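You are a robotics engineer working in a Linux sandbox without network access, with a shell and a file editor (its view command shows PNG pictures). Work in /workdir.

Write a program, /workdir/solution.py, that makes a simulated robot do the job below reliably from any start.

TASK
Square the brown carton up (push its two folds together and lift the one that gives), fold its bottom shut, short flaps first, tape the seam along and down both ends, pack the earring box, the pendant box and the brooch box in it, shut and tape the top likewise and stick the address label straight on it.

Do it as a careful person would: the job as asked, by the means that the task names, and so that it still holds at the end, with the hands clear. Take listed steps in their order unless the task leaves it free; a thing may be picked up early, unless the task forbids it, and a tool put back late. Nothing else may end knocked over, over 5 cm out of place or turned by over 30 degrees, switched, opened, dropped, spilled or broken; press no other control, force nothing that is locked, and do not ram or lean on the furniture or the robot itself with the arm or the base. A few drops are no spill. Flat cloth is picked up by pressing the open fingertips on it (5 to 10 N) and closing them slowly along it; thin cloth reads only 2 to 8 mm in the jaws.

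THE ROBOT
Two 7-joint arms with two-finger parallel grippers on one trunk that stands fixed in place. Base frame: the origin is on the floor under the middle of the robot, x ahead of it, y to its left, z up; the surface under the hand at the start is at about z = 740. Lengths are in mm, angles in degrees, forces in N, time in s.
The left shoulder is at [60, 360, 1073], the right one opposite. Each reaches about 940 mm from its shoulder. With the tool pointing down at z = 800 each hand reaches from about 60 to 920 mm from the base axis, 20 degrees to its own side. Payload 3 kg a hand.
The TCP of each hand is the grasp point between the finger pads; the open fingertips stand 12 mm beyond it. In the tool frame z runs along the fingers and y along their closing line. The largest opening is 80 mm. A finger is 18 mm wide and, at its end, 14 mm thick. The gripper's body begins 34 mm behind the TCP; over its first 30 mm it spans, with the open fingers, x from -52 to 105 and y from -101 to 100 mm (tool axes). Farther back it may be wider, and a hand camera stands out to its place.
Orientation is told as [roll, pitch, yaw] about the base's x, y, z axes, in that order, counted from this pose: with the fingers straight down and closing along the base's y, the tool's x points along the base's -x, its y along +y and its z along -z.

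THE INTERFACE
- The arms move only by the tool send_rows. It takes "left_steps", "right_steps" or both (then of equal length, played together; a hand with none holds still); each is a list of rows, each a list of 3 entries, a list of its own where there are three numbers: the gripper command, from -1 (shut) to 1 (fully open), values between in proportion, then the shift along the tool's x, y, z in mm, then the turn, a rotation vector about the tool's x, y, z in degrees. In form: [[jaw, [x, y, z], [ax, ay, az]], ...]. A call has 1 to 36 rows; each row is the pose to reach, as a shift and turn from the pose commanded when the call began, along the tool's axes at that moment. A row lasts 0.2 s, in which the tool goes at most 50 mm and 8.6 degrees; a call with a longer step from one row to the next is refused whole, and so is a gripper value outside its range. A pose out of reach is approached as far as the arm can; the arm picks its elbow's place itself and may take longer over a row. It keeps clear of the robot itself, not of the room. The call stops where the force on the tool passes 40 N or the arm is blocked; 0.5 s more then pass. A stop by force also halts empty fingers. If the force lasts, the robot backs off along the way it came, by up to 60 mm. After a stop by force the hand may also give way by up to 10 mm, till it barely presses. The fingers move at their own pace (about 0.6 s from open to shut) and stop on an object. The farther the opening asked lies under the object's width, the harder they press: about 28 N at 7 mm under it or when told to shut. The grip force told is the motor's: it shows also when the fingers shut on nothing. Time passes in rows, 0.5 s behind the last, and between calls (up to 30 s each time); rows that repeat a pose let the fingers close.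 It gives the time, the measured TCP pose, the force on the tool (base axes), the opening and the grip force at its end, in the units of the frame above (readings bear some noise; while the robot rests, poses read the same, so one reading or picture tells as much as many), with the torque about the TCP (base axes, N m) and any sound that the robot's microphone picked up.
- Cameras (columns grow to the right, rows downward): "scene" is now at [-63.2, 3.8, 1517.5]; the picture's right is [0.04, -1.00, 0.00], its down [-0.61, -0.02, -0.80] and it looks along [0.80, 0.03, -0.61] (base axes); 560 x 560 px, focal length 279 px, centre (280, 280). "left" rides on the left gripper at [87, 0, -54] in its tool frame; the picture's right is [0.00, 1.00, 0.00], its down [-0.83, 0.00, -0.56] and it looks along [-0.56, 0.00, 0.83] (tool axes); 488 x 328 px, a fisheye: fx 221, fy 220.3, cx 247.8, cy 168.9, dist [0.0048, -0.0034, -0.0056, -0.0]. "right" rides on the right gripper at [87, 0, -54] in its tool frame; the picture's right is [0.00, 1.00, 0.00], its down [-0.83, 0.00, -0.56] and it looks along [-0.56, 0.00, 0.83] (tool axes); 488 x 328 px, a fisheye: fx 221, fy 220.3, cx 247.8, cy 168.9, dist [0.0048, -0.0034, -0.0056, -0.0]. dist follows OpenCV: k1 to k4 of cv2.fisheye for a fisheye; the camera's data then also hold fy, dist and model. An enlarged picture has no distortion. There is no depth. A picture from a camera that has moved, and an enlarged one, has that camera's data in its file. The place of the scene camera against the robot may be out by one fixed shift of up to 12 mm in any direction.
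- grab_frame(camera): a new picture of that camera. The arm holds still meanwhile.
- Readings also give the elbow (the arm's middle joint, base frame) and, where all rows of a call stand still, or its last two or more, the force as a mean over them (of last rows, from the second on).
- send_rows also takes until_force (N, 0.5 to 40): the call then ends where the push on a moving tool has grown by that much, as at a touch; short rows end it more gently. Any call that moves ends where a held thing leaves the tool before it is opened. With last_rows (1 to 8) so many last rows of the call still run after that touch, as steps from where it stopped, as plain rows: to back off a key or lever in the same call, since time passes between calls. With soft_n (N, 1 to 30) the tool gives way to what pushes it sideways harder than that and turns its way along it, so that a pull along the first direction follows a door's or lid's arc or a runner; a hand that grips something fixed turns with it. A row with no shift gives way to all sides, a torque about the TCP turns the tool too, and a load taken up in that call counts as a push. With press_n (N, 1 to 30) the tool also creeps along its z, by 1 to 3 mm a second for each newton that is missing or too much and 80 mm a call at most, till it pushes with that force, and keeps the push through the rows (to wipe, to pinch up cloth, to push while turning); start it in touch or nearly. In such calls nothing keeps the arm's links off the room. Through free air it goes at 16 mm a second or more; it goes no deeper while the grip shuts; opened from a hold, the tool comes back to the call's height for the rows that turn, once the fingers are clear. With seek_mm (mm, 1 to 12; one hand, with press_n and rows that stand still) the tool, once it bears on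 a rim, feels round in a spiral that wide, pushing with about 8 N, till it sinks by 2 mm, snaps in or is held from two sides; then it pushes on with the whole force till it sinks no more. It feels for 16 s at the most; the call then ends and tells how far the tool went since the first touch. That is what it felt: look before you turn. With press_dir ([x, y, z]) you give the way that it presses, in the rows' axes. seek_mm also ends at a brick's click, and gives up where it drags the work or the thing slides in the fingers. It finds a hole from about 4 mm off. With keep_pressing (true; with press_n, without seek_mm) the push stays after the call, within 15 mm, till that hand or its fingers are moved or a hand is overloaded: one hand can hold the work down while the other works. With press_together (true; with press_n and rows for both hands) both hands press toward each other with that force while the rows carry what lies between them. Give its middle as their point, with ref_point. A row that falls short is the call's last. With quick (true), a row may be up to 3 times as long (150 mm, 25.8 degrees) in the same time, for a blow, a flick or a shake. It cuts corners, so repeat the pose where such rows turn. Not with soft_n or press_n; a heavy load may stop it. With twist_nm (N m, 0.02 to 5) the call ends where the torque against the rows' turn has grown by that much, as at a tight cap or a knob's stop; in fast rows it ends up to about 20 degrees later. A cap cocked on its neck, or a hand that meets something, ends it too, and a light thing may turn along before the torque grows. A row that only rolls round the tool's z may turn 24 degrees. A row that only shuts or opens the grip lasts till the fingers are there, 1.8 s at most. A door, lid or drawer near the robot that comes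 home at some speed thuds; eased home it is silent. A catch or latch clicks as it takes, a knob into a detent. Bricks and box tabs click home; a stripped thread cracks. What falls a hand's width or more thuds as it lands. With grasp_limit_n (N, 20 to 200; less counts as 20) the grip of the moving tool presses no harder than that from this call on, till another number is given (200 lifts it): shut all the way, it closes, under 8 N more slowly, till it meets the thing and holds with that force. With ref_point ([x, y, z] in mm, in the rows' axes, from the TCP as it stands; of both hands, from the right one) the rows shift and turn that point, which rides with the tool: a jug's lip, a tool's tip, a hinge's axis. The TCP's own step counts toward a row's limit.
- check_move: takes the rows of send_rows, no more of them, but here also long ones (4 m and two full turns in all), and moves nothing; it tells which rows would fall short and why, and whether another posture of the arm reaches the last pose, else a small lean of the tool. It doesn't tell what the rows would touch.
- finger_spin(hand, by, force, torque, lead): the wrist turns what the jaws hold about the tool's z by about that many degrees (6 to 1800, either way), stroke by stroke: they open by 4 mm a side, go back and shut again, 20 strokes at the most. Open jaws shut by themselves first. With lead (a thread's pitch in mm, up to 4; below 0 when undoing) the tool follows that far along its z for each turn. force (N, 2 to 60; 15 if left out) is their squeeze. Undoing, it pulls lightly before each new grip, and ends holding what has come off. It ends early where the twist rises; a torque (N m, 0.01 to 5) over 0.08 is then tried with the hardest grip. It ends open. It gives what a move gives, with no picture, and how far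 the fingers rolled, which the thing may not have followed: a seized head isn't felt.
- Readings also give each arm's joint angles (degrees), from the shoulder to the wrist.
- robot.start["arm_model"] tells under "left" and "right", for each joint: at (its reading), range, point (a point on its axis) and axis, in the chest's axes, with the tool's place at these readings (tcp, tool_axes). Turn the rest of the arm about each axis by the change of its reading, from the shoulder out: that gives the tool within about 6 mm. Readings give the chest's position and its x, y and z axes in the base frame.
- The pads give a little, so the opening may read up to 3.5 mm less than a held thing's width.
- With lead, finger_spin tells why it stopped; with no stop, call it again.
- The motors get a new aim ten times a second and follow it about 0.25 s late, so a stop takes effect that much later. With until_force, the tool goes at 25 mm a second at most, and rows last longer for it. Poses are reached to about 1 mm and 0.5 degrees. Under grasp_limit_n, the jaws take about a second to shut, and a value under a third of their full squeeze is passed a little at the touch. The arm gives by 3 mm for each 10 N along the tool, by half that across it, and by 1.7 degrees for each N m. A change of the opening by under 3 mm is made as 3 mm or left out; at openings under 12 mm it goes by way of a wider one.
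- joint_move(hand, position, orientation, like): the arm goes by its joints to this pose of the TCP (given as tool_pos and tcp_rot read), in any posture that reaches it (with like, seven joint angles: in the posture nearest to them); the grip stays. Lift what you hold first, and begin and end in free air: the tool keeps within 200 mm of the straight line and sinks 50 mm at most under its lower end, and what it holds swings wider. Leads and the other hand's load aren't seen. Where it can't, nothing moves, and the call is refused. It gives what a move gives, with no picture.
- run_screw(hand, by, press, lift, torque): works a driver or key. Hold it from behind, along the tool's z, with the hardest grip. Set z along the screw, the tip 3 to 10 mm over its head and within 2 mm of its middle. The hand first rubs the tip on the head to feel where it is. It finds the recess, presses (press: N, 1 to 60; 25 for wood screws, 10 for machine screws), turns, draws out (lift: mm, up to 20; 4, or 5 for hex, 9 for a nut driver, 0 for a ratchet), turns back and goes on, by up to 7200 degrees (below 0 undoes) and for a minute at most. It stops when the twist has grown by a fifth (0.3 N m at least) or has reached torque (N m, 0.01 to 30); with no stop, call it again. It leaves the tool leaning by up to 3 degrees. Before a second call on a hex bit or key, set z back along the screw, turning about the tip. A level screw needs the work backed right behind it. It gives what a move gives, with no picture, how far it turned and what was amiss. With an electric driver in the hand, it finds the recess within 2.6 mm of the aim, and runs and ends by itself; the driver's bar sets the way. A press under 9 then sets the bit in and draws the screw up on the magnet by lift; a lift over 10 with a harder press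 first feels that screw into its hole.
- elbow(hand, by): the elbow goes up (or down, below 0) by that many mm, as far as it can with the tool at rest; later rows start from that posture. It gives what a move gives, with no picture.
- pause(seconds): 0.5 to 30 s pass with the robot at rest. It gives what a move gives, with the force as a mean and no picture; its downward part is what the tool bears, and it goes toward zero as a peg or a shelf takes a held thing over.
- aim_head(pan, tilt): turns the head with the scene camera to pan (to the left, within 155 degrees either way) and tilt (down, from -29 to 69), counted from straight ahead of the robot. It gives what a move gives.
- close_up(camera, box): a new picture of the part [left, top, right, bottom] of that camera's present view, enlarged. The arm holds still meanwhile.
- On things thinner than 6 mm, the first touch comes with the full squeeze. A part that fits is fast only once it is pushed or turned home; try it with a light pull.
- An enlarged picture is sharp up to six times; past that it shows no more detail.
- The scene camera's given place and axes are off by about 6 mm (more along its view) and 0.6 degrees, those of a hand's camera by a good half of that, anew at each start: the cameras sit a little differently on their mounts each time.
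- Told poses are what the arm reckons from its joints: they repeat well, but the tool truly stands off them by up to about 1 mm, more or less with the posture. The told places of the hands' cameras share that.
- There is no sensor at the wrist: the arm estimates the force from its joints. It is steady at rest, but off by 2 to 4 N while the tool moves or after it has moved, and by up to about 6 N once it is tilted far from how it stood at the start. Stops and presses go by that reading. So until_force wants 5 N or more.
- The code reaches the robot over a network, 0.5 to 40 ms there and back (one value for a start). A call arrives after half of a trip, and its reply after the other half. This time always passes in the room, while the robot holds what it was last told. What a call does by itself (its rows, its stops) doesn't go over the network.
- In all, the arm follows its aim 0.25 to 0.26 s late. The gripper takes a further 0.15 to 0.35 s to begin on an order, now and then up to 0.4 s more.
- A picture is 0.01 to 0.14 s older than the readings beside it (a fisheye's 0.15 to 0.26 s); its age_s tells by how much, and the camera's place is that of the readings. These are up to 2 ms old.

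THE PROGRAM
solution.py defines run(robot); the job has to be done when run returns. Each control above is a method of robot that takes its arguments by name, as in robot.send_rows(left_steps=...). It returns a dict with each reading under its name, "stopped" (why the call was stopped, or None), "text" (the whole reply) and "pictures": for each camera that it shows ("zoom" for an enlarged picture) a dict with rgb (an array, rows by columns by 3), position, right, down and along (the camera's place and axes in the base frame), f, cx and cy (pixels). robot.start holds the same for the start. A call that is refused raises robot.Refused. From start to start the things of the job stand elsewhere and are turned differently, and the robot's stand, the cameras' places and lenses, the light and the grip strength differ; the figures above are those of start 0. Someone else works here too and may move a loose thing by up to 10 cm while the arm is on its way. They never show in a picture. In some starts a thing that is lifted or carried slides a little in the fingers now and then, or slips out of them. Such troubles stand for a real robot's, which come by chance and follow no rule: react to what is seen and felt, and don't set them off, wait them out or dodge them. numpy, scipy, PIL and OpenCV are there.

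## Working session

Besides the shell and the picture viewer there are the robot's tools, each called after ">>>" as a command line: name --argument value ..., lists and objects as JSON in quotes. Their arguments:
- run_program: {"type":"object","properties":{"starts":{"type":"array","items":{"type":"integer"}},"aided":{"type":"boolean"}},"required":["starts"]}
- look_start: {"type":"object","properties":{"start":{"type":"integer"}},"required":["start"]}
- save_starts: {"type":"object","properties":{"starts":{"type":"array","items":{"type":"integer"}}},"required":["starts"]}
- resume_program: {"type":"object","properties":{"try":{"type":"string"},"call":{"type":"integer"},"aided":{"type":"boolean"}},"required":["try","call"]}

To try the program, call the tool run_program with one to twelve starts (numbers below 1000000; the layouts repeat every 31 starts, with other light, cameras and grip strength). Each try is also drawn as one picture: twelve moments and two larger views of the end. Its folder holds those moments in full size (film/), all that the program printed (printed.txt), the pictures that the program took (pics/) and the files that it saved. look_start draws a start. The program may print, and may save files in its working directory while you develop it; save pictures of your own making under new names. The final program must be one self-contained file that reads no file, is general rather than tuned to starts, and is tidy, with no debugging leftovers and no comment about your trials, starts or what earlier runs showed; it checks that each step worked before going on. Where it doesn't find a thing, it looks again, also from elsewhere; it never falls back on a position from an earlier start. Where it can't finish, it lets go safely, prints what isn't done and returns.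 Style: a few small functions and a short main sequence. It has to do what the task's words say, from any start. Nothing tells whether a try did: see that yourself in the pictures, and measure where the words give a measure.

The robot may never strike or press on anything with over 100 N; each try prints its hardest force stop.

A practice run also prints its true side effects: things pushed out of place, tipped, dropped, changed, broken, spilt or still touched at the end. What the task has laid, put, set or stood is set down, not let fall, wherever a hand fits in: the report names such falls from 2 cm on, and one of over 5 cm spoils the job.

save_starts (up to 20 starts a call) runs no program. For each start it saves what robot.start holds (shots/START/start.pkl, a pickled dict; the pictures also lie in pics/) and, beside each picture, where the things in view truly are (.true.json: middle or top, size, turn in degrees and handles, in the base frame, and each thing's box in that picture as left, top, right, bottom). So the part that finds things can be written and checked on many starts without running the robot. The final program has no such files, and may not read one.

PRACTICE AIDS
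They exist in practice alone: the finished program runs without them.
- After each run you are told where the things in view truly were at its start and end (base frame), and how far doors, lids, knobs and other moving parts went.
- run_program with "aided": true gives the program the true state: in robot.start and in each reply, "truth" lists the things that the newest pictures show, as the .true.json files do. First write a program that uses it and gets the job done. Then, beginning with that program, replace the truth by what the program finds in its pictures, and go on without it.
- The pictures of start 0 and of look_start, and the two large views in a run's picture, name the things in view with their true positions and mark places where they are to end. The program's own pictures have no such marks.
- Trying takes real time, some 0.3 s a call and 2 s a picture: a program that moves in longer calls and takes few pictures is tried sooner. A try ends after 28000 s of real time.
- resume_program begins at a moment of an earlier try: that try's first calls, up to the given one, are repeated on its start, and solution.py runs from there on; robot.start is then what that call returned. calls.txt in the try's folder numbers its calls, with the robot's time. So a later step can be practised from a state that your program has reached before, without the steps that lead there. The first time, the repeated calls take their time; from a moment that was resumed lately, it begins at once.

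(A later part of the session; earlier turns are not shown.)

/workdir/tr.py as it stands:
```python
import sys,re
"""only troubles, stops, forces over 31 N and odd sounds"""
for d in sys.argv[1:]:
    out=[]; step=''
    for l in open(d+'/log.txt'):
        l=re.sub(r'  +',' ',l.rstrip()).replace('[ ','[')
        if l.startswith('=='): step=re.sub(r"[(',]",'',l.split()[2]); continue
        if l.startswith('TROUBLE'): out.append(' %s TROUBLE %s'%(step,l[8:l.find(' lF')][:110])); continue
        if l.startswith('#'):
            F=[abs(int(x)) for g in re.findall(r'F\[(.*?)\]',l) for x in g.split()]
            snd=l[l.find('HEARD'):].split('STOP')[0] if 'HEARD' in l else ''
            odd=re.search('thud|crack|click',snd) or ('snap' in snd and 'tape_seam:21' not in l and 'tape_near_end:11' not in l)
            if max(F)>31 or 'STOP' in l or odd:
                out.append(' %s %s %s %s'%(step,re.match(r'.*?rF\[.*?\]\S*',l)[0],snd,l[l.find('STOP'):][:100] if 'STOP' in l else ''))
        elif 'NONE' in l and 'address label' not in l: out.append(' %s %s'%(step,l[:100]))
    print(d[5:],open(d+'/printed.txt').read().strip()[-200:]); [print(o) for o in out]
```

>>> run_program --starts '[207,208,209,210,211,212,213,214,215,216,217,218]' --aided true

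```text
start 207: the program ran to its end; ended at 957 s after 387 calls; force stops 0; side effects: none; picture: runs/092_start207/film.png
truly, at the start (base frame, mm): brown carton middle [643.0, -160.0, 742.0], turned -92.0 degrees; earring box middle [590.0, 136.0, 755.0], turned 4.0 degrees; brown carton inside top [598.0, -158.0, 818.0], turned -92.0 degrees; pendant box middle [768.0, 72.0, 754.0], turned -57.0 degrees; brooch box middle [768.0, 191.0, 756.0], turned -169.0 degrees; address label middle [873.0, 54.0, 815.0], turned -94.0 degrees; brown carton back bottom flap middle [548.0, -306.0, 751.0], turned to 0.0 degrees (shut 90.0, open 0.0); brown carton back wall middle [637.0, -310.0, 751.0], turned to 178.0 degrees (shut 90.0, open 0.0); brown carton front bottom flap middle [554.0, -156.0, 742.0], turned to 0.0 degrees (shut 90.0, open 0.0); brown carton left bottom flap middle [559.0, -121.0, 748.0], turned to 0.0 degrees (shut 90.0, open 0.0); brown carton back top flap middle [725.0, -313.0, 751.0], turned to 0.0 degrees (shut 90.0, open 0.0); brown carton left wall middle [644.0, -125.0, 748.0], turned to 2.0 degrees (shut 90.0, open 0.0); brown carton front top flap middle [731.0, -164.0, 742.0], turned to 0.0 degrees (shut 90.0, open 0.0); brown carton left top flap middle [729.0, -128.0, 748.0], turned to 0.0 degrees (shut 90.0, open 0.0); label feeder middle [899.0, 52.0, 777.0], turned -94.0 degrees
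truly, at the end (base frame, mm): brown carton middle [628.0, -260.0, 792.0], turned 175.0 degrees; brooch box middle [630.0, -173.0, 817.0], turned -95.0 degrees; address label middle [634.0, -149.0, 845.0], turned -94.0 degrees; brown carton front top flap middle [631.0, -222.0, 843.0], turned to 90.2 degrees (shut 90.0, open 0.0); brown carton right top flap middle [558.0, -176.0, 839.0], turned to 90.0 degrees (shut 90.0, open 0.0); brown carton right wall middle [520.0, -174.0, 792.0], turned to 88.2 degrees (shut 90.0, open 0.0); brown carton left top flap middle [705.0, -190.0, 839.0], turned to 90.0 degrees (shut 90.0, open 0.0); brown carton back top flap middle [632.0, -144.0, 843.0], turned to 90.3 degrees (shut 90.0, open 0.0); brown carton front bottom flap middle [631.0, -222.0, 742.0], turned to 90.0 degrees (shut 90.0, open 0.0)
truly, parts that move: brown carton back bottom flap turns from 90 (shut) to 0 (open) degrees: 0 at the start, 0 to 90.3 on the way, 90 at the end; brown carton back wall turns from 90 (shut) to 0 (open) degrees: 178 at the start, 45 to 178 on the way, 91.8 at the end; brown carton front bottom flap turns from 90 (shut) to 0 (open) degrees: 0 at the start, 0 to 90.3 on the way, 90 at the end; brown carton left bottom flap turns from 90 (shut) to 0 (open) degrees: 0 at the start, 0 to 164 on the way, 89.7 at the end; brown carton back top flap turns from 90 (shut) to 0 (open) degrees: 0 at the start, -95.4 to 90.4 on the way, 90.3 at the end; brown carton left wall turns from 90 (shut) to 0 (open) degrees: 2 at the start, 2 to 135 on the way, 88.2 at the end; brown carton front top flap turns from 90 (shut) to 0 (open) degrees: 0 at the start, -94.6 to 90.4 on the way, 90.2 at the end; brown carton left top flap turns from 90 (shut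) to 0 (open) degrees: 0 at the start, 0 to 166.8 on the way, 90 at the end
The carton is packed, taped and labelled.

start 208: the program ran to its end; ended at 1005 s after 454 calls; force stops 0; side effects: none; picture: runs/092_start208/film.png
truly, at the start (base frame, mm): brown carton middle [715.0, -270.0, 742.0], turned -90.0 degrees; earring box middle [738.0, 62.0, 755.0], turned -22.0 degrees; brown carton inside top [670.0, -270.0, 818.0], turned -90.0 degrees; pendant box middle [629.0, -19.0, 754.0], turned -85.0 degrees; brooch box middle [609.0, -111.0, 756.0], turned -82.0 degrees; address label middle [840.0, -15.0, 815.0], turned -90.0 degrees; brown carton back bottom flap middle [626.0, -420.0, 751.0], turned to 0.0 degrees (shut 90.0, open 0.0); brown carton front bottom flap middle [626.0, -270.0, 742.0], turned to 0.0 degrees (shut 90.0, open 0.0); brown carton left bottom flap middle [630.0, -235.0, 748.0], turned to 0.0 degrees (shut 90.0, open 0.0); brown carton back wall middle [715.0, -420.0, 751.0], turned to 178.0 degrees (shut 90.0, open 0.0); brown carton left wall middle [715.0, -235.0, 748.0], turned to 2.0 degrees (shut 90.0, open 0.0); brown carton back top flap middle [804.0, -420.0, 751.0], turned to 0.0 degrees (shut 90.0, open 0.0); brown carton front top flap middle [804.0, -270.0, 742.0], turned to 0.0 degrees (shut 90.0, open 0.0); brown carton left top flap middle [800.0, -235.0, 748.0], turned to 0.0 degrees (shut 90.0, open 0.0)
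truly, at the end (base frame, mm): brown carton middle [631.0, -245.0, 792.0], turned 175.0 degrees; earring box middle [637.0, -159.0, 758.0], turned -5.0 degrees; pendant box middle [637.0, -159.0, 787.0], turned -5.0 degrees; brooch box middle [637.0, -159.0, 817.0], turned -6.0 degrees; address label middle [638.0, -135.0, 845.0], turned -95.0 degrees; brown carton front top flap middle [634.0, -207.0, 843.0], turned to 90.2 degrees (shut 90.0, open 0.0); brown carton right top flap middle [563.0, -161.0, 839.0], turned to 90.0 degrees (shut 90.0, open 0.0); brown carton right wall middle [525.0, -158.0, 792.0], turned to 88.8 degrees (shut 90.0, open 0.0); red tape gun middle [760.0, -667.0, 769.0], turned 9.0 degrees; brown carton left top flap middle [710.0, -176.0, 839.0], turned to 90.0 degrees (shut 90.0, open 0.0); brown carton front bottom flap middle [634.0, -207.0, 742.0], turned to 90.0 degrees (shut 90.0, open 0.0); brown carton back top flap middle [639.0, -130.0, 843.0], turned to 90.3 degrees (shut 90.0, open 0.0)
truly, parts that move: brown carton back bottom flap turns from 90 (shut) to 0 (open) degrees: 0 at the start, 0 to 90.3 on the way, 90 at the end; brown carton front bottom flap turns from 90 (shut) to 0 (open) degrees: 0 at the start, 0 to 90.3 on the way, 90 at the end; brown carton left bottom flap turns from 90 (shut) to 0 (open) degrees: 0 at the start, 0 to 163 on the way, 89.7 at the end; brown carton back wall turns from 90 (shut) to 0 (open) degrees: 178 at the start, 45.1 to 178 on the way, 91.2 at the end; brown carton left wall turns from 90 (shut) to 0 (open) degrees: 2 at the start, 2 to 134.9 on the way, 88.8 at the end; brown carton back top flap turns from 90 (shut) to 0 (open) degrees: 0 at the start, -95.6 to 90.3 on the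 way, 90.3 at the end; brown carton front top flap turns from 90 (shut) to 0 (open) degrees: 0 at the start, -95.4 to 90.3 on the way, 90.2 at the end; brown carton left top flap turns from 90 (shut) to 0 (open) degrees: 0 at the start, 0 to 160.6 on the way, 90 at the end
The carton is packed, taped and labelled.

start 209: the program ran to its end; ended at 1091 s after 512 calls; force stops 0; side effects: none; picture: runs/092_start209/film.png
truly, at the start (base frame, mm): brown carton middle [705.0, -203.0, 742.0], turned -77.0 degrees; earring box middle [758.0, -5.0, 755.0], turned 154.0 degrees; brown carton inside top [661.0, -213.0, 818.0], turned -77.0 degrees; pendant box middle [696.0, 188.0, 754.0], turned -93.0 degrees; brooch box middle [877.0, -12.0, 756.0], turned 0.0 degrees; address label middle [838.0, 142.0, 815.0], turned -83.0 degrees; brown carton left bottom flap middle [614.0, -188.0, 748.0], turned to 0.0 degrees (shut 90.0, open 0.0); brown carton front bottom flap middle [618.0, -223.0, 742.0], turned to 0.0 degrees (shut 90.0, open 0.0); brown carton back bottom flap middle [652.0, -369.0, 751.0], turned to 0.0 degrees (shut 90.0, open 0.0); brown carton left wall middle [697.0, -169.0, 748.0], turned to 2.0 degrees (shut 90.0, open 0.0); label feeder middle [864.0, 145.0, 777.0], turned -83.0 degrees; brown carton back wall middle [739.0, -349.0, 751.0], turned to 178.0 degrees (shut 90.0, open 0.0); brown carton left top flap middle [780.0, -150.0, 748.0], turned to 0.0 degrees (shut 90.0, open 0.0); brown carton front top flap middle [791.0, -183.0, 742.0], turned to 0.0 degrees (shut 90.0, open 0.0); brown carton back top flap middle [825.0, -329.0, 751.0], turned to 0.0 degrees (shut 90.0, open 0.0)
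truly, at the end (base frame, mm): brown carton middle [672.0, -213.0, 792.0], turned 169.0 degrees; brooch box middle [686.0, -128.0, 817.0], turned 79.0 degrees; address label middle [692.0, -106.0, 845.0], turned -101.0 degrees; brown carton front top flap middle [679.0, -175.0, 843.0], turned to 90.2 degrees (shut 90.0, open 0.0); brown carton right top flap middle [612.0, -121.0, 839.0], turned to 90.0 degrees (shut 90.0, open 0.0)
truly, parts that move: brown carton left bottom flap turns from 90 (shut) to 0 (open) degrees: 0 at the start, 0 to 164.7 on the way, 89.7 at the end; brown carton front bottom flap turns from 90 (shut) to 0 (open) degrees: 0 at the start, 0 to 90.3 on the way, 90 at the end; brown carton back bottom flap turns from 90 (shut) to 0 (open) degrees: 0 at the start, 0 to 90.3 on the way, 90 at the end; brown carton left wall turns from 90 (shut) to 0 (open) degrees: 2 at the start, 2 to 135 on the way, 87.4 at the end; brown carton back wall turns from 90 (shut) to 0 (open) degrees: 178 at the start, 45 to 178 on the way, 92.6 at the end; brown carton left top flap turns from 90 (shut) to 0 (open) degrees: 0 at the start, 0 to 165.6 on the way, 90 at the end; brown carton front top flap turns from 90 (shut) to 0 (open) degrees: 0 at the start, -95.2 to 90.3 on the way, 90.2 at the end; brown carton back top flap turns from 90 (shut) to 0 (open) degrees: 0 at the start, -98.3 to 90.3 on the way, 90.3 at the end
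The carton is packed, taped and labelled.

start 210: the program ran to its end; ended at 942 s after 396 calls; force stops 0; side effects: none; picture: runs/092_start210/film.png
truly, at the start (base frame, mm): brown carton middle [705.0, -98.0, 742.0], turned -88.0 degrees; earring box middle [574.0, 87.0, 755.0], turned -161.0 degrees; brown carton inside top [661.0, -99.0, 818.0], turned -88.0 degrees; pendant box middle [704.0, 83.0, 754.0], turned 175.0 degrees; brooch box middle [719.0, 265.0, 756.0], turned 83.0 degrees; address label middle [840.0, 135.0, 815.0], turned -90.0 degrees; brown carton back bottom flap middle [621.0, -250.0, 751.0], turned to 0.0 degrees (shut 90.0, open 0.0); brown carton back wall middle [710.0, -247.0, 751.0], turned to 178.0 degrees (shut 90.0, open 0.0); brown carton front bottom flap middle [616.0, -100.0, 742.0], turned to 0.0 degrees (shut 90.0, open 0.0); brown carton back top flap middle [798.0, -245.0, 751.0], turned to 0.0 degrees (shut 90.0, open 0.0); brown carton left bottom flap middle [619.0, -65.0, 748.0], turned to 0.0 degrees (shut 90.0, open 0.0); brown carton left wall middle [704.0, -63.0, 748.0], turned to 2.0 degrees (shut 90.0, open 0.0); red tape gun middle [749.0, -521.0, 769.0], turned 10.0 degrees; brown carton front top flap middle [794.0, -95.0, 742.0], turned to 0.0 degrees (shut 90.0, open 0.0); brown carton left top flap middle [789.0, -60.0, 748.0], turned to 0.0 degrees (shut 90.0, open 0.0); label feeder middle [866.0, 135.0, 777.0], turned -90.0 degrees
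truly, at the end (base frame, mm): brown carton middle [628.0, -236.0, 792.0], turned 175.0 degrees; brooch box middle [633.0, -151.0, 817.0], turned -94.0 degrees; address label middle [633.0, -126.0, 845.0], turned -95.0 degrees; brown carton front top flap middle [631.0, -198.0, 843.0], turned to 90.2 degrees (shut 90.0, open 0.0); red tape gun middle [759.0, -520.0, 769.0], turned 9.0 degrees; brown carton right top flap middle [559.0, -152.0, 839.0], turned to 90.0 degrees (shut 90.0, open 0.0); brown carton right wall middle [521.0, -150.0, 792.0], turned to 88.0 degrees (shut 90.0, open 0.0); brown carton left top flap middle [705.0, -166.0, 839.0], turned to 90.0 degrees (shut 90.0, open 0.0); brown carton front bottom flap middle [631.0, -198.0, 742.0], turned to 90.0 degrees (shut 90.0, open 0.0)
truly, parts that move: brown carton back bottom flap turns from 90 (shut) to 0 (open) degrees: 0 at the start, 0 to 90.3 on the way, 90 at the end; brown carton back wall turns from 90 (shut) to 0 (open) degrees: 178 at the start, 45 to 178 on the way, 92 at the end; brown carton front bottom flap turns from 90 (shut) to 0 (open) degrees: 0 at the start, 0 to 90.3 on the way, 90 at the end; brown carton back top flap turns from 90 (shut) to 0 (open) degrees: 0 at the start, -95.3 to 90.3 on the way, 90.3 at the end; brown carton left bottom flap turns from 90 (shut) to 0 (open) degrees: 0 at the start, 0 to 165.3 on the way, 89.7 at the end; brown carton left wall turns from 90 (shut) to 0 (open) degrees: 2 at the start, 2 to 135 on the way, 88 at the end; brown carton front top flap turns from 90 (shut) to 0 (open) degrees: 0 at the start, -95.7 to 90.3 on the way, 90.2 at the end; brown carton left top flap turns from 90 (shut) to 0 (open) degrees: 0 at the start,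 0 to 165.5 on the way, 90 at the end
The carton is packed, taped and labelled.

start 211: the program ran to its end; ended at 1264 s after 652 calls; force stops 1, the hardest at 40 N; side effects: none; picture: runs/092_start211/film.png
truly, at the start (base frame, mm): brown carton middle [698.0, -102.0, 742.0], turned -77.0 degrees; earring box middle [682.0, 225.0, 755.0], turned -7.0 degrees; brown carton inside top [654.0, -111.0, 818.0], turned -77.0 degrees; pendant box middle [688.0, 338.0, 754.0], turned -88.0 degrees; brooch box middle [841.0, 82.0, 756.0], turned 75.0 degrees; address label middle [828.0, 275.0, 815.0], turned -69.0 degrees; brown carton back bottom flap middle [643.0, -267.0, 751.0], turned to 0.0 degrees (shut 90.0, open 0.0); brown carton front bottom flap middle [611.0, -121.0, 742.0], turned to 0.0 degrees (shut 90.0, open 0.0); brown carton left bottom flap middle [607.0, -86.0, 748.0], turned to 0.0 degrees (shut 90.0, open 0.0); brown carton back wall middle [730.0, -248.0, 751.0], turned to 178.0 degrees (shut 90.0, open 0.0); brown carton left wall middle [690.0, -67.0, 748.0], turned to 2.0 degrees (shut 90.0, open 0.0); brown carton back top flap middle [817.0, -229.0, 751.0], turned to 0.0 degrees (shut 90.0, open 0.0); brown carton front top flap middle [784.0, -82.0, 742.0], turned to 0.0 degrees (shut 90.0, open 0.0); brown carton left top flap middle [773.0, -49.0, 748.0], turned to 0.0 degrees (shut 90.0, open 0.0); label feeder middle [853.0, 285.0, 777.0], turned -69.0 degrees
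truly, at the end (base frame, mm): brown carton middle [660.0, -236.0, 792.0], turned 167.0 degrees; brooch box middle [675.0, -153.0, 817.0], turned 77.0 degrees; address label middle [688.0, -129.0, 845.0], turned -103.0 degrees; brown carton front top flap middle [668.0, -199.0, 843.0], turned to 90.2 degrees (shut 90.0, open 0.0); red tape gun middle [779.0, -523.0, 769.0], turned 6.0 degrees; brown carton right top flap middle [604.0, -144.0, 839.0], turned to 90.0 degrees (shut 90.0, open 0.0); brown carton right wall middle [567.0, -136.0, 792.0], turned to 88.9 degrees (shut 90.0, open 0.0)
truly, parts that move: brown carton back bottom flap turns from 90 (shut) to 0 (open) degrees: 0 at the start, 0 to 90.3 on the way, 90 at the end; brown carton front bottom flap turns from 90 (shut) to 0 (open) degrees: 0 at the start, 0 to 90.3 on the way, 90 at the end; brown carton left bottom flap turns from 90 (shut) to 0 (open) degrees: 0 at the start, 0 to 166.9 on the way, 89.7 at the end; brown carton back wall turns from 90 (shut) to 0 (open) degrees: 178 at the start, 45 to 178 on the way, 91.1 at the end; brown carton left wall turns from 90 (shut) to 0 (open) degrees: 2 at the start, 2 to 135 on the way, 88.9 at the end; brown carton back top flap turns from 90 (shut) to 0 (open) degrees: 0 at the start, -97 to 90.3 on the way, 90.3 at the end; brown carton front top flap turns from 90 (shut) to 0 (open) degrees: 0 at the start, -95.8 to 90.3 on the way, 90.2 at the end; brown carton left top flap turns from 90 (shut) to 0 (open) degrees: 0 at the start, 0 to 169.3 on the way, 90 at the end
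The carton is packed, taped and labelled.

start 212: the program ran to its end; ended at 989 s after 426 calls; force stops 0; side effects: none; picture: runs/092_start212/film.png
truly, at the start (base frame, mm): brown carton middle [715.0, -172.0, 742.0], turned -94.0 degrees; earring box middle [612.0, 18.0, 755.0], turned 151.0 degrees; brown carton inside top [670.0, -169.0, 818.0], turned -94.0 degrees; pendant box middle [660.0, 134.0, 754.0], turned -44.0 degrees; brooch box middle [713.0, 36.0, 756.0], turned -88.0 degrees; address label middle [828.0, 80.0, 815.0], turned -65.0 degrees; brown carton back bottom flap middle [617.0, -316.0, 751.0], turned to 0.0 degrees (shut 90.0, open 0.0); brown carton front bottom flap middle [626.0, -166.0, 742.0], turned to 0.0 degrees (shut 90.0, open 0.0); brown carton back wall middle [705.0, -321.0, 751.0], turned to 178.0 degrees (shut 90.0, open 0.0); brown carton left bottom flap middle [632.0, -131.0, 748.0], turned to 0.0 degrees (shut 90.0, open 0.0); brown carton left wall middle [717.0, -137.0, 748.0], turned to 2.0 degrees (shut 90.0, open 0.0); brown carton back top flap middle [794.0, -327.0, 751.0], turned to 0.0 degrees (shut 90.0, open 0.0); brown carton front top flap middle [804.0, -178.0, 742.0], turned to 0.0 degrees (shut 90.0, open 0.0); brown carton left top flap middle [802.0, -142.0, 748.0], turned to 0.0 degrees (shut 90.0, open 0.0); label feeder middle [852.0, 91.0, 777.0], turned -65.0 degrees; red tape gun middle [744.0, -554.0, 769.0], turned -1.0 degrees
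truly, at the end (base frame, mm): brown carton middle [631.0, -249.0, 792.0], turned 176.0 degrees; brooch box middle [634.0, -164.0, 817.0], turned -94.0 degrees; address label middle [637.0, -139.0, 845.0], turned -94.0 degrees; brown carton front top flap middle [634.0, -210.0, 843.0], turned to 90.2 degrees (shut 90.0, open 0.0); brown carton right top flap middle [561.0, -166.0, 839.0], turned to 90.0 degrees (shut 90.0, open 0.0); red tape gun middle [756.0, -551.0, 769.0], turned -1.0 degrees; brown carton right wall middle [523.0, -164.0, 792.0], turned to 88.5 degrees (shut 90.0, open 0.0); brown carton left top flap middle [708.0, -178.0, 839.0], turned to 90.0 degrees (shut 90.0, open 0.0); brown carton back top flap middle [635.0, -133.0, 843.0], turned to 90.3 degrees (shut 90.0, open 0.0)
truly, parts that move: brown carton back bottom flap turns from 90 (shut) to 0 (open) degrees: 0 at the start, 0 to 90.3 on the way, 90 at the end; brown carton front bottom flap turns from 90 (shut) to 0 (open) degrees: 0 at the start, 0 to 90.3 on the way, 90 at the end; brown carton back wall turns from 90 (shut) to 0 (open) degrees: 178 at the start, 45 to 178 on the way, 91.5 at the end; brown carton left bottom flap turns from 90 (shut) to 0 (open) degrees: 0 at the start, 0 to 164.5 on the way, 89.7 at the end; brown carton left wall turns from 90 (shut) to 0 (open) degrees: 2 at the start, 2 to 135 on the way, 88.5 at the end; brown carton back top flap turns from 90 (shut) to 0 (open) degrees: 0 at the start, -96.7 to 90.3 on the way, 90.3 at the end; brown carton front top flap turns from 90 (shut) to 0 (open) degrees: 0 at the start, -95.7 to 90.3 on the way, 90.2 at the end; brown carton left top flap turns from 90 (shut) to 0 (open) degrees: 0 at the start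, 0 to 159.8 on the way, 90 at the end
The carton is packed, taped and labelled.

start 213: the program ran to its end; ended at 994 s after 420 calls; force stops 0; side effects: none; picture: runs/092_start213/film.png
truly, at the start (base frame, mm): brown carton middle [690.0, -201.0, 742.0], turned -103.0 degrees; earring box middle [601.0, 147.0, 755.0], turned -131.0 degrees; brown carton inside top [646.0, -191.0, 818.0], turned -103.0 degrees; pendant box middle [709.0, 145.0, 754.0], turned 38.0 degrees; brooch box middle [700.0, 30.0, 756.0], turned -31.0 degrees; address label middle [852.0, 137.0, 815.0], turned -72.0 degrees; brown carton back bottom flap middle [570.0, -327.0, 751.0], turned to 0.0 degrees (shut 90.0, open 0.0); brown carton back wall middle [656.0, -347.0, 751.0], turned to 178.0 degrees (shut 90.0, open 0.0); brown carton front bottom flap middle [603.0, -181.0, 742.0], turned to 0.0 degrees (shut 90.0, open 0.0); brown carton left bottom flap middle [615.0, -148.0, 748.0], turned to 0.0 degrees (shut 90.0, open 0.0); brown carton left wall middle [698.0, -167.0, 748.0], turned to 2.0 degrees (shut 90.0, open 0.0); brown carton back top flap middle [743.0, -367.0, 751.0], turned to 0.0 degrees (shut 90.0, open 0.0); brown carton front top flap middle [776.0, -221.0, 742.0], turned to 0.0 degrees (shut 90.0, open 0.0); brown carton left top flap middle [780.0, -186.0, 748.0], turned to 0.0 degrees (shut 90.0, open 0.0); label feeder middle [877.0, 145.0, 777.0], turned -72.0 degrees; carton leaflet middle [985.0, -178.0, 873.0], turned -85.0 degrees
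truly, at the end (base frame, mm): brown carton middle [631.0, -254.0, 792.0], turned 176.0 degrees; brooch box middle [635.0, -169.0, 817.0], turned 85.0 degrees; address label middle [641.0, -145.0, 845.0], turned -94.0 degrees; brown carton front top flap middle [634.0, -216.0, 843.0], turned to 90.2 degrees (shut 90.0, open 0.0); brown carton right top flap middle [561.0, -171.0, 839.0], turned to 90.0 degrees (shut 90.0, open 0.0); brown carton right wall middle [523.0, -169.0, 792.0], turned to 88.5 degrees (shut 90.0, open 0.0); red tape gun middle [750.0, -619.0, 769.0], turned 2.0 degrees; brown carton left top flap middle [708.0, -184.0, 839.0], turned to 90.0 degrees (shut 90.0, open 0.0); brown carton back top flap middle [636.0, -139.0, 843.0], turned to 90.3 degrees (shut 90.0, open 0.0)
truly, parts that move: brown carton back bottom flap turns from 90 (shut) to 0 (open) degrees: 0 at the start, 0 to 90.3 on the way, 90 at the end; brown carton back wall turns from 90 (shut) to 0 (open) degrees: 178 at the start, 45 to 178 on the way, 91.5 at the end; brown carton front bottom flap turns from 90 (shut) to 0 (open) degrees: 0 at the start, 0 to 90.3 on the way, 90 at the end; brown carton left bottom flap turns from 90 (shut) to 0 (open) degrees: 0 at the start, 0 to 165.2 on the way, 89.7 at the end; brown carton left wall turns from 90 (shut) to 0 (open) degrees: 2 at the start, 2 to 135 on the way, 88.5 at the end; brown carton back top flap turns from 90 (shut) to 0 (open) degrees: 0 at the start, -95.7 to 90.3 on the way, 90.3 at the end; brown carton front top flap turns from 90 (shut) to 0 (open) degrees: 0 at the start, -94.9 to 90.3 on the way, 90.2 at the end; brown carton left top flap turns from 90 (shut) to 0 (open) degrees: 0 at the start, 0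 to 165 on the way, 90 at the end
The carton is packed, taped and labelled.

start 214: the program ran to its end; ended at 1004 s after 415 calls; force stops 0; side effects: none; picture: runs/092_start214/film.png
truly, at the start (base frame, mm): brown carton middle [679.0, -154.0, 742.0], turned -84.0 degrees; earring box middle [618.0, 64.0, 755.0], turned -135.0 degrees; brown carton inside top [635.0, -159.0, 818.0], turned -84.0 degrees; pendant box middle [713.0, 58.0, 754.0], turned -2.0 degrees; brooch box middle [658.0, 216.0, 756.0], turned -20.0 degrees; address label middle [828.0, 102.0, 815.0], turned -75.0 degrees; brown carton back bottom flap middle [607.0, -312.0, 751.0], turned to 0.0 degrees (shut 90.0, open 0.0); brown carton back wall middle [695.0, -303.0, 751.0], turned to 178.0 degrees (shut 90.0, open 0.0); brown carton front bottom flap middle [591.0, -163.0, 742.0], turned to 0.0 degrees (shut 90.0, open 0.0); brown carton back top flap middle [783.0, -293.0, 751.0], turned to 0.0 degrees (shut 90.0, open 0.0); brown carton left bottom flap middle [591.0, -128.0, 748.0], turned to 0.0 degrees (shut 90.0, open 0.0); brown carton left wall middle [675.0, -119.0, 748.0], turned to 2.0 degrees (shut 90.0, open 0.0); brown carton front top flap middle [767.0, -144.0, 742.0], turned to 0.0 degrees (shut 90.0, open 0.0); label feeder middle [853.0, 109.0, 777.0], turned -75.0 degrees; brown carton left top flap middle [760.0, -110.0, 748.0], turned to 0.0 degrees (shut 90.0, open 0.0); carton leaflet middle [967.0, -210.0, 873.0], turned -92.0 degrees
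truly, at the end (base frame, mm): brown carton middle [632.0, -245.0, 792.0], turned 175.0 degrees; brooch box middle [637.0, -160.0, 817.0], turned -95.0 degrees; address label middle [640.0, -135.0, 845.0], turned -95.0 degrees; brown carton front top flap middle [635.0, -207.0, 843.0], turned to 90.2 degrees (shut 90.0, open 0.0); brown carton right top flap middle [562.0, -162.0, 839.0], turned to 90.0 degrees (shut 90.0, open 0.0); brown carton right wall middle [524.0, -160.0, 792.0], turned to 87.9 degrees (shut 90.0, open 0.0); brown carton left top flap middle [709.0, -176.0, 839.0], turned to 90.0 degrees (shut 90.0, open 0.0); brown carton front bottom flap middle [635.0, -207.0, 742.0], turned to 90.0 degrees (shut 90.0, open 0.0); brown carton back top flap middle [636.0, -130.0, 843.0], turned to 90.3 degrees (shut 90.0, open 0.0)
truly, parts that move: brown carton back bottom flap turns from 90 (shut) to 0 (open) degrees: 0 at the start, 0 to 90.3 on the way, 90 at the end; brown carton back wall turns from 90 (shut) to 0 (open) degrees: 178 at the start, 45 to 178 on the way, 92.1 at the end; brown carton front bottom flap turns from 90 (shut) to 0 (open) degrees: 0 at the start, 0 to 90.3 on the way, 90 at the end; brown carton back top flap turns from 90 (shut) to 0 (open) degrees: 0 at the start, -96 to 90.3 on the way, 90.3 at the end; brown carton left bottom flap turns from 90 (shut) to 0 (open) degrees: 0 at the start, 0 to 164.9 on the way, 89.7 at the end; brown carton left wall turns from 90 (shut) to 0 (open) degrees: 2 at the start, 2 to 135 on the way, 87.9 at the end; brown carton front top flap turns from 90 (shut) to 0 (open) degrees: 0 at the start, -95.4 to 90.3 on the way, 90.2 at the end; brown carton left top flap turns from 90 (shut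) to 0 (open) degrees: 0 at the start, 0 to 165 on the way, 90 at the end
The carton is packed, taped and labelled.

start 215: the program ran to its end; ended at 949 s after 444 calls; force stops 0; side effects: none; picture: runs/092_start215/film.png
truly, at the start (base frame, mm): brown carton middle [650.0, -111.0, 742.0], turned -82.0 degrees; earring box middle [672.0, 292.0, 755.0], turned -49.0 degrees; brown carton inside top [606.0, -117.0, 818.0], turned -82.0 degrees; pendant box middle [829.0, 68.0, 754.0], turned 56.0 degrees; brooch box middle [632.0, 69.0, 756.0], turned 122.0 degrees; address label middle [857.0, 222.0, 815.0], turned -80.0 degrees; brown carton back bottom flap middle [584.0, -272.0, 751.0], turned to 0.0 degrees (shut 90.0, open 0.0); brown carton back wall middle [672.0, -259.0, 751.0], turned to 178.0 degrees (shut 90.0, open 0.0); brown carton back top flap middle [760.0, -246.0, 751.0], turned to 0.0 degrees (shut 90.0, open 0.0); brown carton front bottom flap middle [563.0, -124.0, 742.0], turned to 0.0 degrees (shut 90.0, open 0.0); brown carton left bottom flap middle [561.0, -88.0, 748.0], turned to 0.0 degrees (shut 90.0, open 0.0); brown carton left wall middle [645.0, -76.0, 748.0], turned to 2.0 degrees (shut 90.0, open 0.0); brown carton front top flap middle [738.0, -98.0, 742.0], turned to 0.0 degrees (shut 90.0, open 0.0); brown carton left top flap middle [729.0, -64.0, 748.0], turned to 0.0 degrees (shut 90.0, open 0.0); red tape gun middle [739.0, -489.0, 769.0], turned -8.0 degrees; label feeder middle [883.0, 226.0, 777.0], turned -80.0 degrees
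truly, at the end (base frame, mm): brown carton middle [632.0, -168.0, 792.0], turned 175.0 degrees; brooch box middle [639.0, -83.0, 817.0], turned 85.0 degrees; address label middle [640.0, -58.0, 845.0], turned -95.0 degrees; red tape gun middle [749.0, -487.0, 769.0], turned -6.0 degrees; brown carton front top flap middle [635.0, -130.0, 843.0], turned to 90.2 degrees (shut 90.0, open 0.0)
truly, parts that move: brown carton back bottom flap turns from 90 (shut) to 0 (open) degrees: 0 at the start, 0 to 90.3 on the way, 90 at the end; brown carton back wall turns from 90 (shut) to 0 (open) degrees: 178 at the start, 45 to 178 on the way, 91.4 at the end; brown carton back top flap turns from 90 (shut) to 0 (open) degrees: 0 at the start, -97.2 to 90.3 on the way, 90.3 at the end; brown carton front bottom flap turns from 90 (shut) to 0 (open) degrees: 0 at the start, 0 to 90.3 on the way, 90 at the end; brown carton left bottom flap turns from 90 (shut) to 0 (open) degrees: 0 at the start, 0 to 164.2 on the way, 89.7 at the end; brown carton left wall turns from 90 (shut) to 0 (open) degrees: 2 at the start, 2 to 135 on the way, 88.6 at the end; brown carton front top flap turns from 90 (shut) to 0 (open) degrees: 0 at the start, -94.7 to 90.3 on the way, 90.2 at the end; brown carton left top flap turns from 90 (shut) to 0 (open) degrees: 0 at the start, 0 to 161.9 on the way, 90 at the end
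The carton is packed, taped and labelled.

start 216: the program ran to its end; ended at 993 s after 411 calls; force stops 0; side effects: none; picture: runs/092_start216/film.png
truly, at the start (base frame, mm): brown carton middle [715.0, -170.0, 742.0], turned -90.0 degrees; earring box middle [615.0, 4.0, 755.0], turned -58.0 degrees; brown carton inside top [670.0, -170.0, 818.0], turned -90.0 degrees; pendant box middle [643.0, 169.0, 754.0], turned 24.0 degrees; brooch box middle [782.0, 193.0, 756.0], turned -168.0 degrees; address label middle [840.0, 85.0, 815.0], turned -90.0 degrees; brown carton back bottom flap middle [626.0, -320.0, 751.0], turned to 0.0 degrees (shut 90.0, open 0.0); brown carton front bottom flap middle [626.0, -170.0, 742.0], turned to 0.0 degrees (shut 90.0, open 0.0); brown carton left bottom flap middle [630.0, -135.0, 748.0], turned to 0.0 degrees (shut 90.0, open 0.0); brown carton back wall middle [715.0, -320.0, 751.0], turned to 178.0 degrees (shut 90.0, open 0.0); label feeder middle [866.0, 85.0, 777.0], turned -90.0 degrees; brown carton left wall middle [715.0, -135.0, 748.0], turned to 2.0 degrees (shut 90.0, open 0.0)
truly, at the end (base frame, mm): brown carton middle [632.0, -256.0, 792.0], turned 176.0 degrees; brown carton inside top [636.0, -180.0, 748.0], turned 176.0 degrees; brooch box middle [635.0, -172.0, 817.0], turned -94.0 degrees; address label middle [640.0, -145.0, 845.0], turned -94.0 degrees; brown carton front top flap middle [634.0, -218.0, 843.0], turned to 90.2 degrees (shut 90.0, open 0.0); brown carton right top flap middle [561.0, -174.0, 839.0], turned to 90.0 degrees (shut 90.0, open 0.0); red tape gun middle [759.0, -569.0, 769.0], turned 9.0 degrees; brown carton right wall middle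 [523.0, -173.0, 792.0], turned to 88.5 degrees (shut 90.0, open 0.0); brown carton left top flap middle [708.0, -185.0, 839.0], turned to 90.0 degrees (shut 90.0, open 0.0); brown carton back top flap middle [635.0, -141.0, 843.0], turned to 90.3 degrees (shut 90.0, open 0.0); brown carton front bottom flap middle [634.0, -218.0, 742.0], turned to 90.0 degrees (shut 90.0, open 0.0)
truly, parts that move: brown carton back bottom flap turns from 90 (shut) to 0 (open) degrees: 0 at the start, 0 to 90.3 on the way, 90 at the end; brown carton front bottom flap turns from 90 (shut) to 0 (open) degrees: 0 at the start, 0 to 90.3 on the way, 90 at the end; brown carton left bottom flap turns from 90 (shut) to 0 (open) degrees: 0 at the start, 0 to 165.4 on the way, 89.7 at the end; brown carton back wall turns from 90 (shut) to 0 (open) degrees: 178 at the start, 45 to 178 on the way, 91.5 at the end; brown carton left wall turns from 90 (shut) to 0 (open) degrees: 2 at the start, 2 to 135 on the way, 88.5 at the end; brown carton right bottom flap turns from 90 (shut) to 0 (open) degrees: -0 at the start, -0 to 166.4 on the way, 89.7 at the end; brown carton back top flap turns from 90 (shut) to 0 (open) degrees: 0 at the start, -94.5 to 90.3 on the way, 90.3 at the end; brown carton front top flap turns from 90 (shut) to 0 (open) degrees: 0 at the start, -96.3 to 90.3 on the way, 90.2 at the end
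The carton is packed, taped and labelled.

start 217: the program ran to its end; ended at 956 s after 382 calls; force stops 1, the hardest at 40 N; side effects: none; picture: runs/092_start217/film.png
truly, at the start (base frame, mm): brown carton middle [729.0, -187.0, 742.0], turned -104.0 degrees; earring box middle [606.0, 71.0, 755.0], turned -10.0 degrees; brown carton inside top [686.0, -177.0, 818.0], turned -104.0 degrees; pendant box middle [721.0, 157.0, 754.0], turned -142.0 degrees; brooch box middle [675.0, 249.0, 756.0], turned 178.0 degrees; address label middle [804.0, 21.0, 815.0], turned -90.0 degrees; brown carton back bottom flap middle [607.0, -311.0, 751.0], turned to 0.0 degrees (shut 90.0, open 0.0); brown carton front bottom flap middle [643.0, -166.0, 742.0], turned to 0.0 degrees (shut 90.0, open 0.0); brown carton left bottom flap middle [655.0, -133.0, 748.0], turned to 0.0 degrees (shut 90.0, open 0.0); brown carton back wall middle [693.0, -333.0, 751.0], turned to 178.0 degrees (shut 90.0, open 0.0); brown carton left wall middle [738.0, -153.0, 748.0], turned to 2.0 degrees (shut 90.0, open 0.0); brown carton back top flap middle [779.0, -354.0, 751.0], turned to 0.0 degrees (shut 90.0, open 0.0); brown carton front top flap middle [815.0, -209.0, 742.0], turned to 0.0 degrees (shut 90.0, open 0.0); brown carton left top flap middle [820.0, -174.0, 748.0], turned to 0.0 degrees (shut 90.0, open 0.0); red tape gun middle [725.0, -541.0, 769.0], turned 8.0 degrees; label feeder middle [830.0, 21.0, 777.0], turned -90.0 degrees
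truly, at the end (base frame, mm): brown carton middle [632.0, -245.0, 792.0], turned 176.0 degrees; brooch box middle [634.0, -161.0, 817.0], turned 86.0 degrees; address label middle [640.0, -135.0, 845.0], turned -94.0 degrees; brown carton front top flap middle [635.0, -207.0, 843.0], turned to 90.2 degrees (shut 90.0, open 0.0); red tape gun middle [736.0, -541.0, 769.0], turned 8.0 degrees; brown carton right top flap middle [562.0, -162.0, 839.0], turned to 90.0 degrees (shut 90.0, open 0.0); brown carton right wall middle [524.0, -161.0, 792.0], turned to 88.1 degrees (shut 90.0, open 0.0); brown carton left top flap middle [709.0, -175.0, 839.0], turned to 90.0 degrees (shut 90.0, open 0.0); brown carton front bottom flap middle [635.0, -207.0, 742.0], turned to 90.0 degrees (shut 90.0, open 0.0); brown carton back top flap middle [636.0, -130.0, 843.0], turned to 90.3 degrees (shut 90.0, open 0.0)
truly, parts that move: brown carton back bottom flap turns from 90 (shut) to 0 (open) degrees: 0 at the start, 0 to 90.3 on the way, 90 at the end; brown carton front bottom flap turns from 90 (shut) to 0 (open) degrees: 0 at the start, 0 to 90.3 on the way, 90 at the end; brown carton left bottom flap turns from 90 (shut) to 0 (open) degrees: 0 at the start, 0 to 164.2 on the way, 89.7 at the end; brown carton back wall turns from 90 (shut) to 0 (open) degrees: 178 at the start, 45 to 178 on the way, 91.9 at the end; brown carton left wall turns from 90 (shut) to 0 (open) degrees: 2 at the start, 2 to 135 on the way, 88.1 at the end; brown carton back top flap turns from 90 (shut) to 0 (open) degrees: 0 at the start, -97.2 to 90.3 on the way, 90.3 at the end; brown carton front top flap turns from 90 (shut) to 0 (open) degrees: 0 at the start, -95.4 to 90.3 on the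 way, 90.2 at the end; brown carton left top flap turns from 90 (shut) to 0 (open) degrees: 0 at the start, 0 to 163.5 on the way, 90 at the end
The carton is packed, taped and labelled.

start 218: the program ran to its end; ended at 1023 s after 424 calls; force stops 0; side effects: none; picture: runs/092_start218/film.png
truly, at the start (base frame, mm): brown carton middle [710.0, -149.0, 742.0], turned -64.0 degrees; earring box middle [796.0, 85.0, 755.0], turned 18.0 degrees; brown carton inside top [670.0, -168.0, 818.0], turned -64.0 degrees; pendant box middle [756.0, 248.0, 754.0], turned 52.0 degrees; brooch box middle [674.0, 118.0, 756.0], turned 171.0 degrees; address label middle [908.0, 179.0, 815.0], turned -92.0 degrees; brown carton left bottom flap middle [618.0, -155.0, 748.0], turned to 0.0 degrees (shut 90.0, open 0.0); brown carton front bottom flap middle [630.0, -188.0, 742.0], turned to 0.0 degrees (shut 90.0, open 0.0); brown carton back bottom flap middle [696.0, -322.0, 751.0], turned to 0.0 degrees (shut 90.0, open 0.0); brown carton left wall middle [694.0, -117.0, 748.0], turned to 2.0 degrees (shut 90.0, open 0.0); brown carton back wall middle [776.0, -283.0, 751.0], turned to 178.0 degrees (shut 90.0, open 0.0); brown carton left top flap middle [770.0, -79.0, 748.0], turned to 0.0 degrees (shut 90.0, open 0.0); brown carton front top flap middle [789.0, -109.0, 742.0], turned to 0.0 degrees (shut 90.0, open 0.0); brown carton back top flap middle [856.0, -243.0, 751.0], turned to 0.0 degrees (shut 90.0, open 0.0); red tape gun middle [766.0, -484.0, 769.0], turned 10.0 degrees
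truly, at the end (base frame, mm): brown carton middle [673.0, -181.0, 792.0], turned 167.0 degrees; brooch box middle [684.0, -97.0, 817.0], turned 77.0 degrees; address label middle [697.0, -75.0, 845.0], turned -103.0 degrees; red tape gun middle [778.0, -481.0, 769.0], turned 10.0 degrees
truly, parts that move: brown carton left bottom flap turns from 90 (shut) to 0 (open) degrees: 0 at the start, 0 to 167.3 on the way, 89.7 at the end; brown carton front bottom flap turns from 90 (shut) to 0 (open) degrees: 0 at the start, 0 to 90.3 on the way, 90 at the end; brown carton back bottom flap turns from 90 (shut) to 0 (open) degrees: 0 at the start, 0 to 90.3 on the way, 90 at the end; brown carton left wall turns from 90 (shut) to 0 (open) degrees: 2 at the start, 2 to 135 on the way, 88.2 at the end; brown carton back wall turns from 90 (shut) to 0 (open) degrees: 178 at the start, 45 to 178 on the way, 91.8 at the end; brown carton left top flap turns from 90 (shut) to 0 (open) degrees: 0 at the start, 0 to 163.6 on the way, 90 at the end; brown carton front top flap turns from 90 (shut) to 0 (open) degrees: 0 at the start, -95.7 to 90.3 on the way, 90.2 at the end; brown carton back top flap turns from 90 (shut) to 0 (open) degrees: 0 at the start, -95.4 to 90.3 on the way, 90.3 at the end
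The carton is packed, taped and labelled.
```

```bash
cd /workdir && python3 tr.py runs/092_* | cut -c1-220; for r in runs/092_*; do echo -n "${r#runs/} "; grep -E "take_label:(8|10) |lay_label:(8|9|10|11|13|14|16) " $r/log.txt | head -9 | grep -o "add:[^ ]*" | sed 's/add://' | tr '\n' ' '; echo; done; grep -h "lay_label:11 " runs/092_*/log.txt | cut -c1-70
```

```text
092_start207 The carton is packed, taped and labelled.
092_start208 The carton is packed, taped and labelled.
092_start209 The carton is packed, taped and labelled.
092_start210 The carton is packed, taped and labelled.
092_start211 The carton is packed, taped and labelled.
 bring_near TROUBLE the boxes do not come out of the way
 earring #501 lower_in:9 lF[-1 1 -1]w51g10 rF[0 0 0]w80  STOP stopped in row 6 (left hand): the force on the tool changed by as much as was asked; the comman
 shut_long_flaps #559 fold_long_flaps:9 lF[1 4 -2]w69 rF[-4 -4 3]w70  STOP stopped in row 26 (right hand): the force on the tool passed its limit at 40 N (the readings ar
 shut_long_flaps TROUBLE a move was stopped: stopped in row 26 (right hand): the force on the tool passed its limit at 40 N (the readin
092_start212 The carton is packed, taped and labelled.
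092_start213 The carton is packed, taped and labelled.
 brooch #291 take:3 lF[0 1 2]w69 rF[1 -1 1]w79  STOP stopped in row 6 (left hand): the force on the tool changed by as much as was asked; the comman
 brooch TROUBLE a move was stopped: stopped in row 6 (left hand): the force on the tool changed by as much as was asked; the c
092_start214 The carton is packed, taped and labelled.
 earring  see #253 earring box NONE 0.41 the earring box is no longer where it was
 earring TROUBLE the earring box is no longer where it was
092_start215 The carton is packed, taped and labelled.
092_start216 The carton is packed, taped and labelled.
 brooch #284 pack:8 lF[1 -1 0]w42g0 rF[1 1 0]w80 HEARD thud  STOP stopped in row 6 (left hand): the held thing left the tool; the commanded pose is now the measu
 brooch TROUBLE a move was stopped: stopped in row 6 (left hand): the held thing left the tool; the commanded pose is now the 
092_start217 The carton is packed, taped and labelled.
 bring_near  see #58 earring box NONE 0.25 the earring box is no longer where it was
 bring_near TROUBLE the earring box is no longer where it was
 square_up #94 break_creases:6 lF[2 2 2]w78 rF[0 -1 1]w32  STOP stopped in row 20 (left hand): the force on the tool passed its limit at 40 N (the readings are
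 square_up TROUBLE a move was stopped: stopped in row 20 (left hand): the force on the tool passed its limit at 40 N (the reading
092_start218 The carton is packed, taped and labelled.
 tape #229 put_down:3 lF[-3 -3 0]w79 rF[1 1 -3]w22g21  STOP stopped in row 5 (right hand): the force on the tool changed by as much as was asked; the comma
092_start207 877,54,827/-94/0 823,58,881/-94/53 653,-152,907/-94/41 639,-152,858/-94/0 639,-152,858/-94/0 639,-151,858/-94/0 637,-151,857/-94/0 633,-151,845/-94/0 633,-151,845/-94/0 
092_start208 843,-15,828/-90/0 789,-15,883/-90/53 656,-138,909/-95/41 642,-137,859/-95/1 642,-137,859/-95/1 642,-137,858/-95/0 641,-137,857/-95/0 637,-137,845/-95/0 636,-137,845/-95/0 
092_start209 832,141,839/-83/40 787,136,878/-83/53 706,-113,905/-101/41 694,-110,858/-101/1 694,-110,858/-101/1 694,-110,858/-101/0 692,-110,855/-101/0 689,-109,845/-101/0 688,-109,845/-101/0 
092_start210 834,135,839/-90/41 789,135,883/-90/52 651,-130,908/-94/41 636,-129,858/-95/2 637,-129,858/-95/0 637,-129,858/-95/0 635,-129,857/-95/0 631,-128,845/-95/0 630,-128,845/-95/0 
092_start211 835,278,827/-69/0 784,258,879/-69/52 703,-136,905/-103/45 692,-133,858/-103/0 692,-133,858/-103/0 691,-133,858/-103/0 690,-132,855/-103/0 686,-132,845/-103/0 685,-131,845/-102/0 
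092_start212 832,81,827/-65/0 782,58,880/-65/53 655,-141,907/-94/41 642,-140,858/-94/0 641,-140,858/-94/0 641,-140,858/-94/0 640,-140,856/-94/0 636,-139,846/-94/0 636,-140,846/-94/0 
092_start213 858,139,825/-72/0 806,122,878/-72/53 659,-147,906/-94/40 644,-146,858/-94/1 644,-146,858/-94/1 644,-146,858/-94/0 642,-146,856/-94/0 639,-146,846/-94/0 638,-146,846/-94/0 
092_start214 835,104,825/-75/0 783,89,878/-75/53 658,-137,906/-95/41 644,-136,858/-95/2 644,-136,858/-95/2 645,-136,858/-95/0 643,-136,855/-95/0 640,-136,845/-95/0 639,-136,845/-95/0 
092_start215 865,223,827/-80/0 811,213,880/-81/53 657,-61,906/-95/44 645,-60,858/-95/0 645,-60,858/-95/0 644,-60,858/-95/0 643,-60,856/-95/0 639,-59,845/-95/0 638,-59,845/-95/0 
092_start216 847,85,826/-90/0 793,86,878/-90/52 656,-148,905/-94/41 642,-148,858/-94/1 642,-148,858/-94/1 642,-148,857/-94/0 640,-147,855/-94/0 637,-147,845/-94/0 637,-147,845/-94/0 
092_start217 808,21,827/-90/0 753,21,878/-91/53 659,-138,906/-94/41 645,-137,858/-94/2 645,-137,858/-94/2 645,-137,858/-94/1 643,-137,856/-94/0 640,-137,845/-94/0 638,-137,845/-94/0 
092_start218 913,179,825/-92/0 859,180,878/-92/52 711,-81,904/-102/44 699,-80,857/-103/0 699,-80,857/-103/0 699,-80,857/-103/0 698,-79,855/-103/0 695,-78,846/-103/0 693,-78,846/-103/0 
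#364 lay_label:11 lF[0 0 0]w0g23 rF[-2 0 18]w0 Bt=90 Ft=90 Lt=90 Lw=88
#432 lay_label:11 lF[0 -2 -2]w0g23 rF[-1 1 19]w0 Bt=90 Ft=90 Lt=90 Lw=
#475 lay_label:11 lF[3 -3 3]w0g29 rF[-3 0 18]w0 Bt=90 Ft=90 Lt=90 Lw=8
#373 lay_label:11 lF[2 0 -1]w0g31 rF[-1 -2 19]w0 Bt=90 Ft=90 Lt=90 Lw=
#630 lay_label:11 lF[2 0 4]w0g24 rF[-3 -2 16]w0 Bt=90 Ft=90 Lt=90 Lw=8
#404 lay_label:11 lF[3 0 1]w0g32 rF[-5 0 21]w0 Bt=90 Ft=90 Lt=90 Lw=88
#398 lay_label:11 lF[0 -2 6]w0g21 rF[-4 -1 18]w0 Bt=90 Ft=90 Lt=90 Lw=
#393 lay_label:11 lF[3 -2 5]w0g19 rF[-4 -2 16]w0 Bt=90 Ft=90 Lt=90 Lw=
#422 lay_label:11 lF[2 2 3]w0g41 rF[-1 0 18]w0 Bt=90 Ft=90 Lt=90 Lw=88
#389 lay_label:11 lF[4 -2 6]w0g22 rF[-2 0 19]w0 Bt=90 Ft=90 Lt=90 Lw=8
#360 lay_label:11 lF[4 -4 6]w0g43 rF[-2 -1 22]w0 Bt=90 Ft=90 Lt=90 Lw=
#401 lay_label:11 lF[-1 0 4]w1g21 rF[0 -1 19]w0 Bt=90 Ft=90 Lt=90 Lw=8
```

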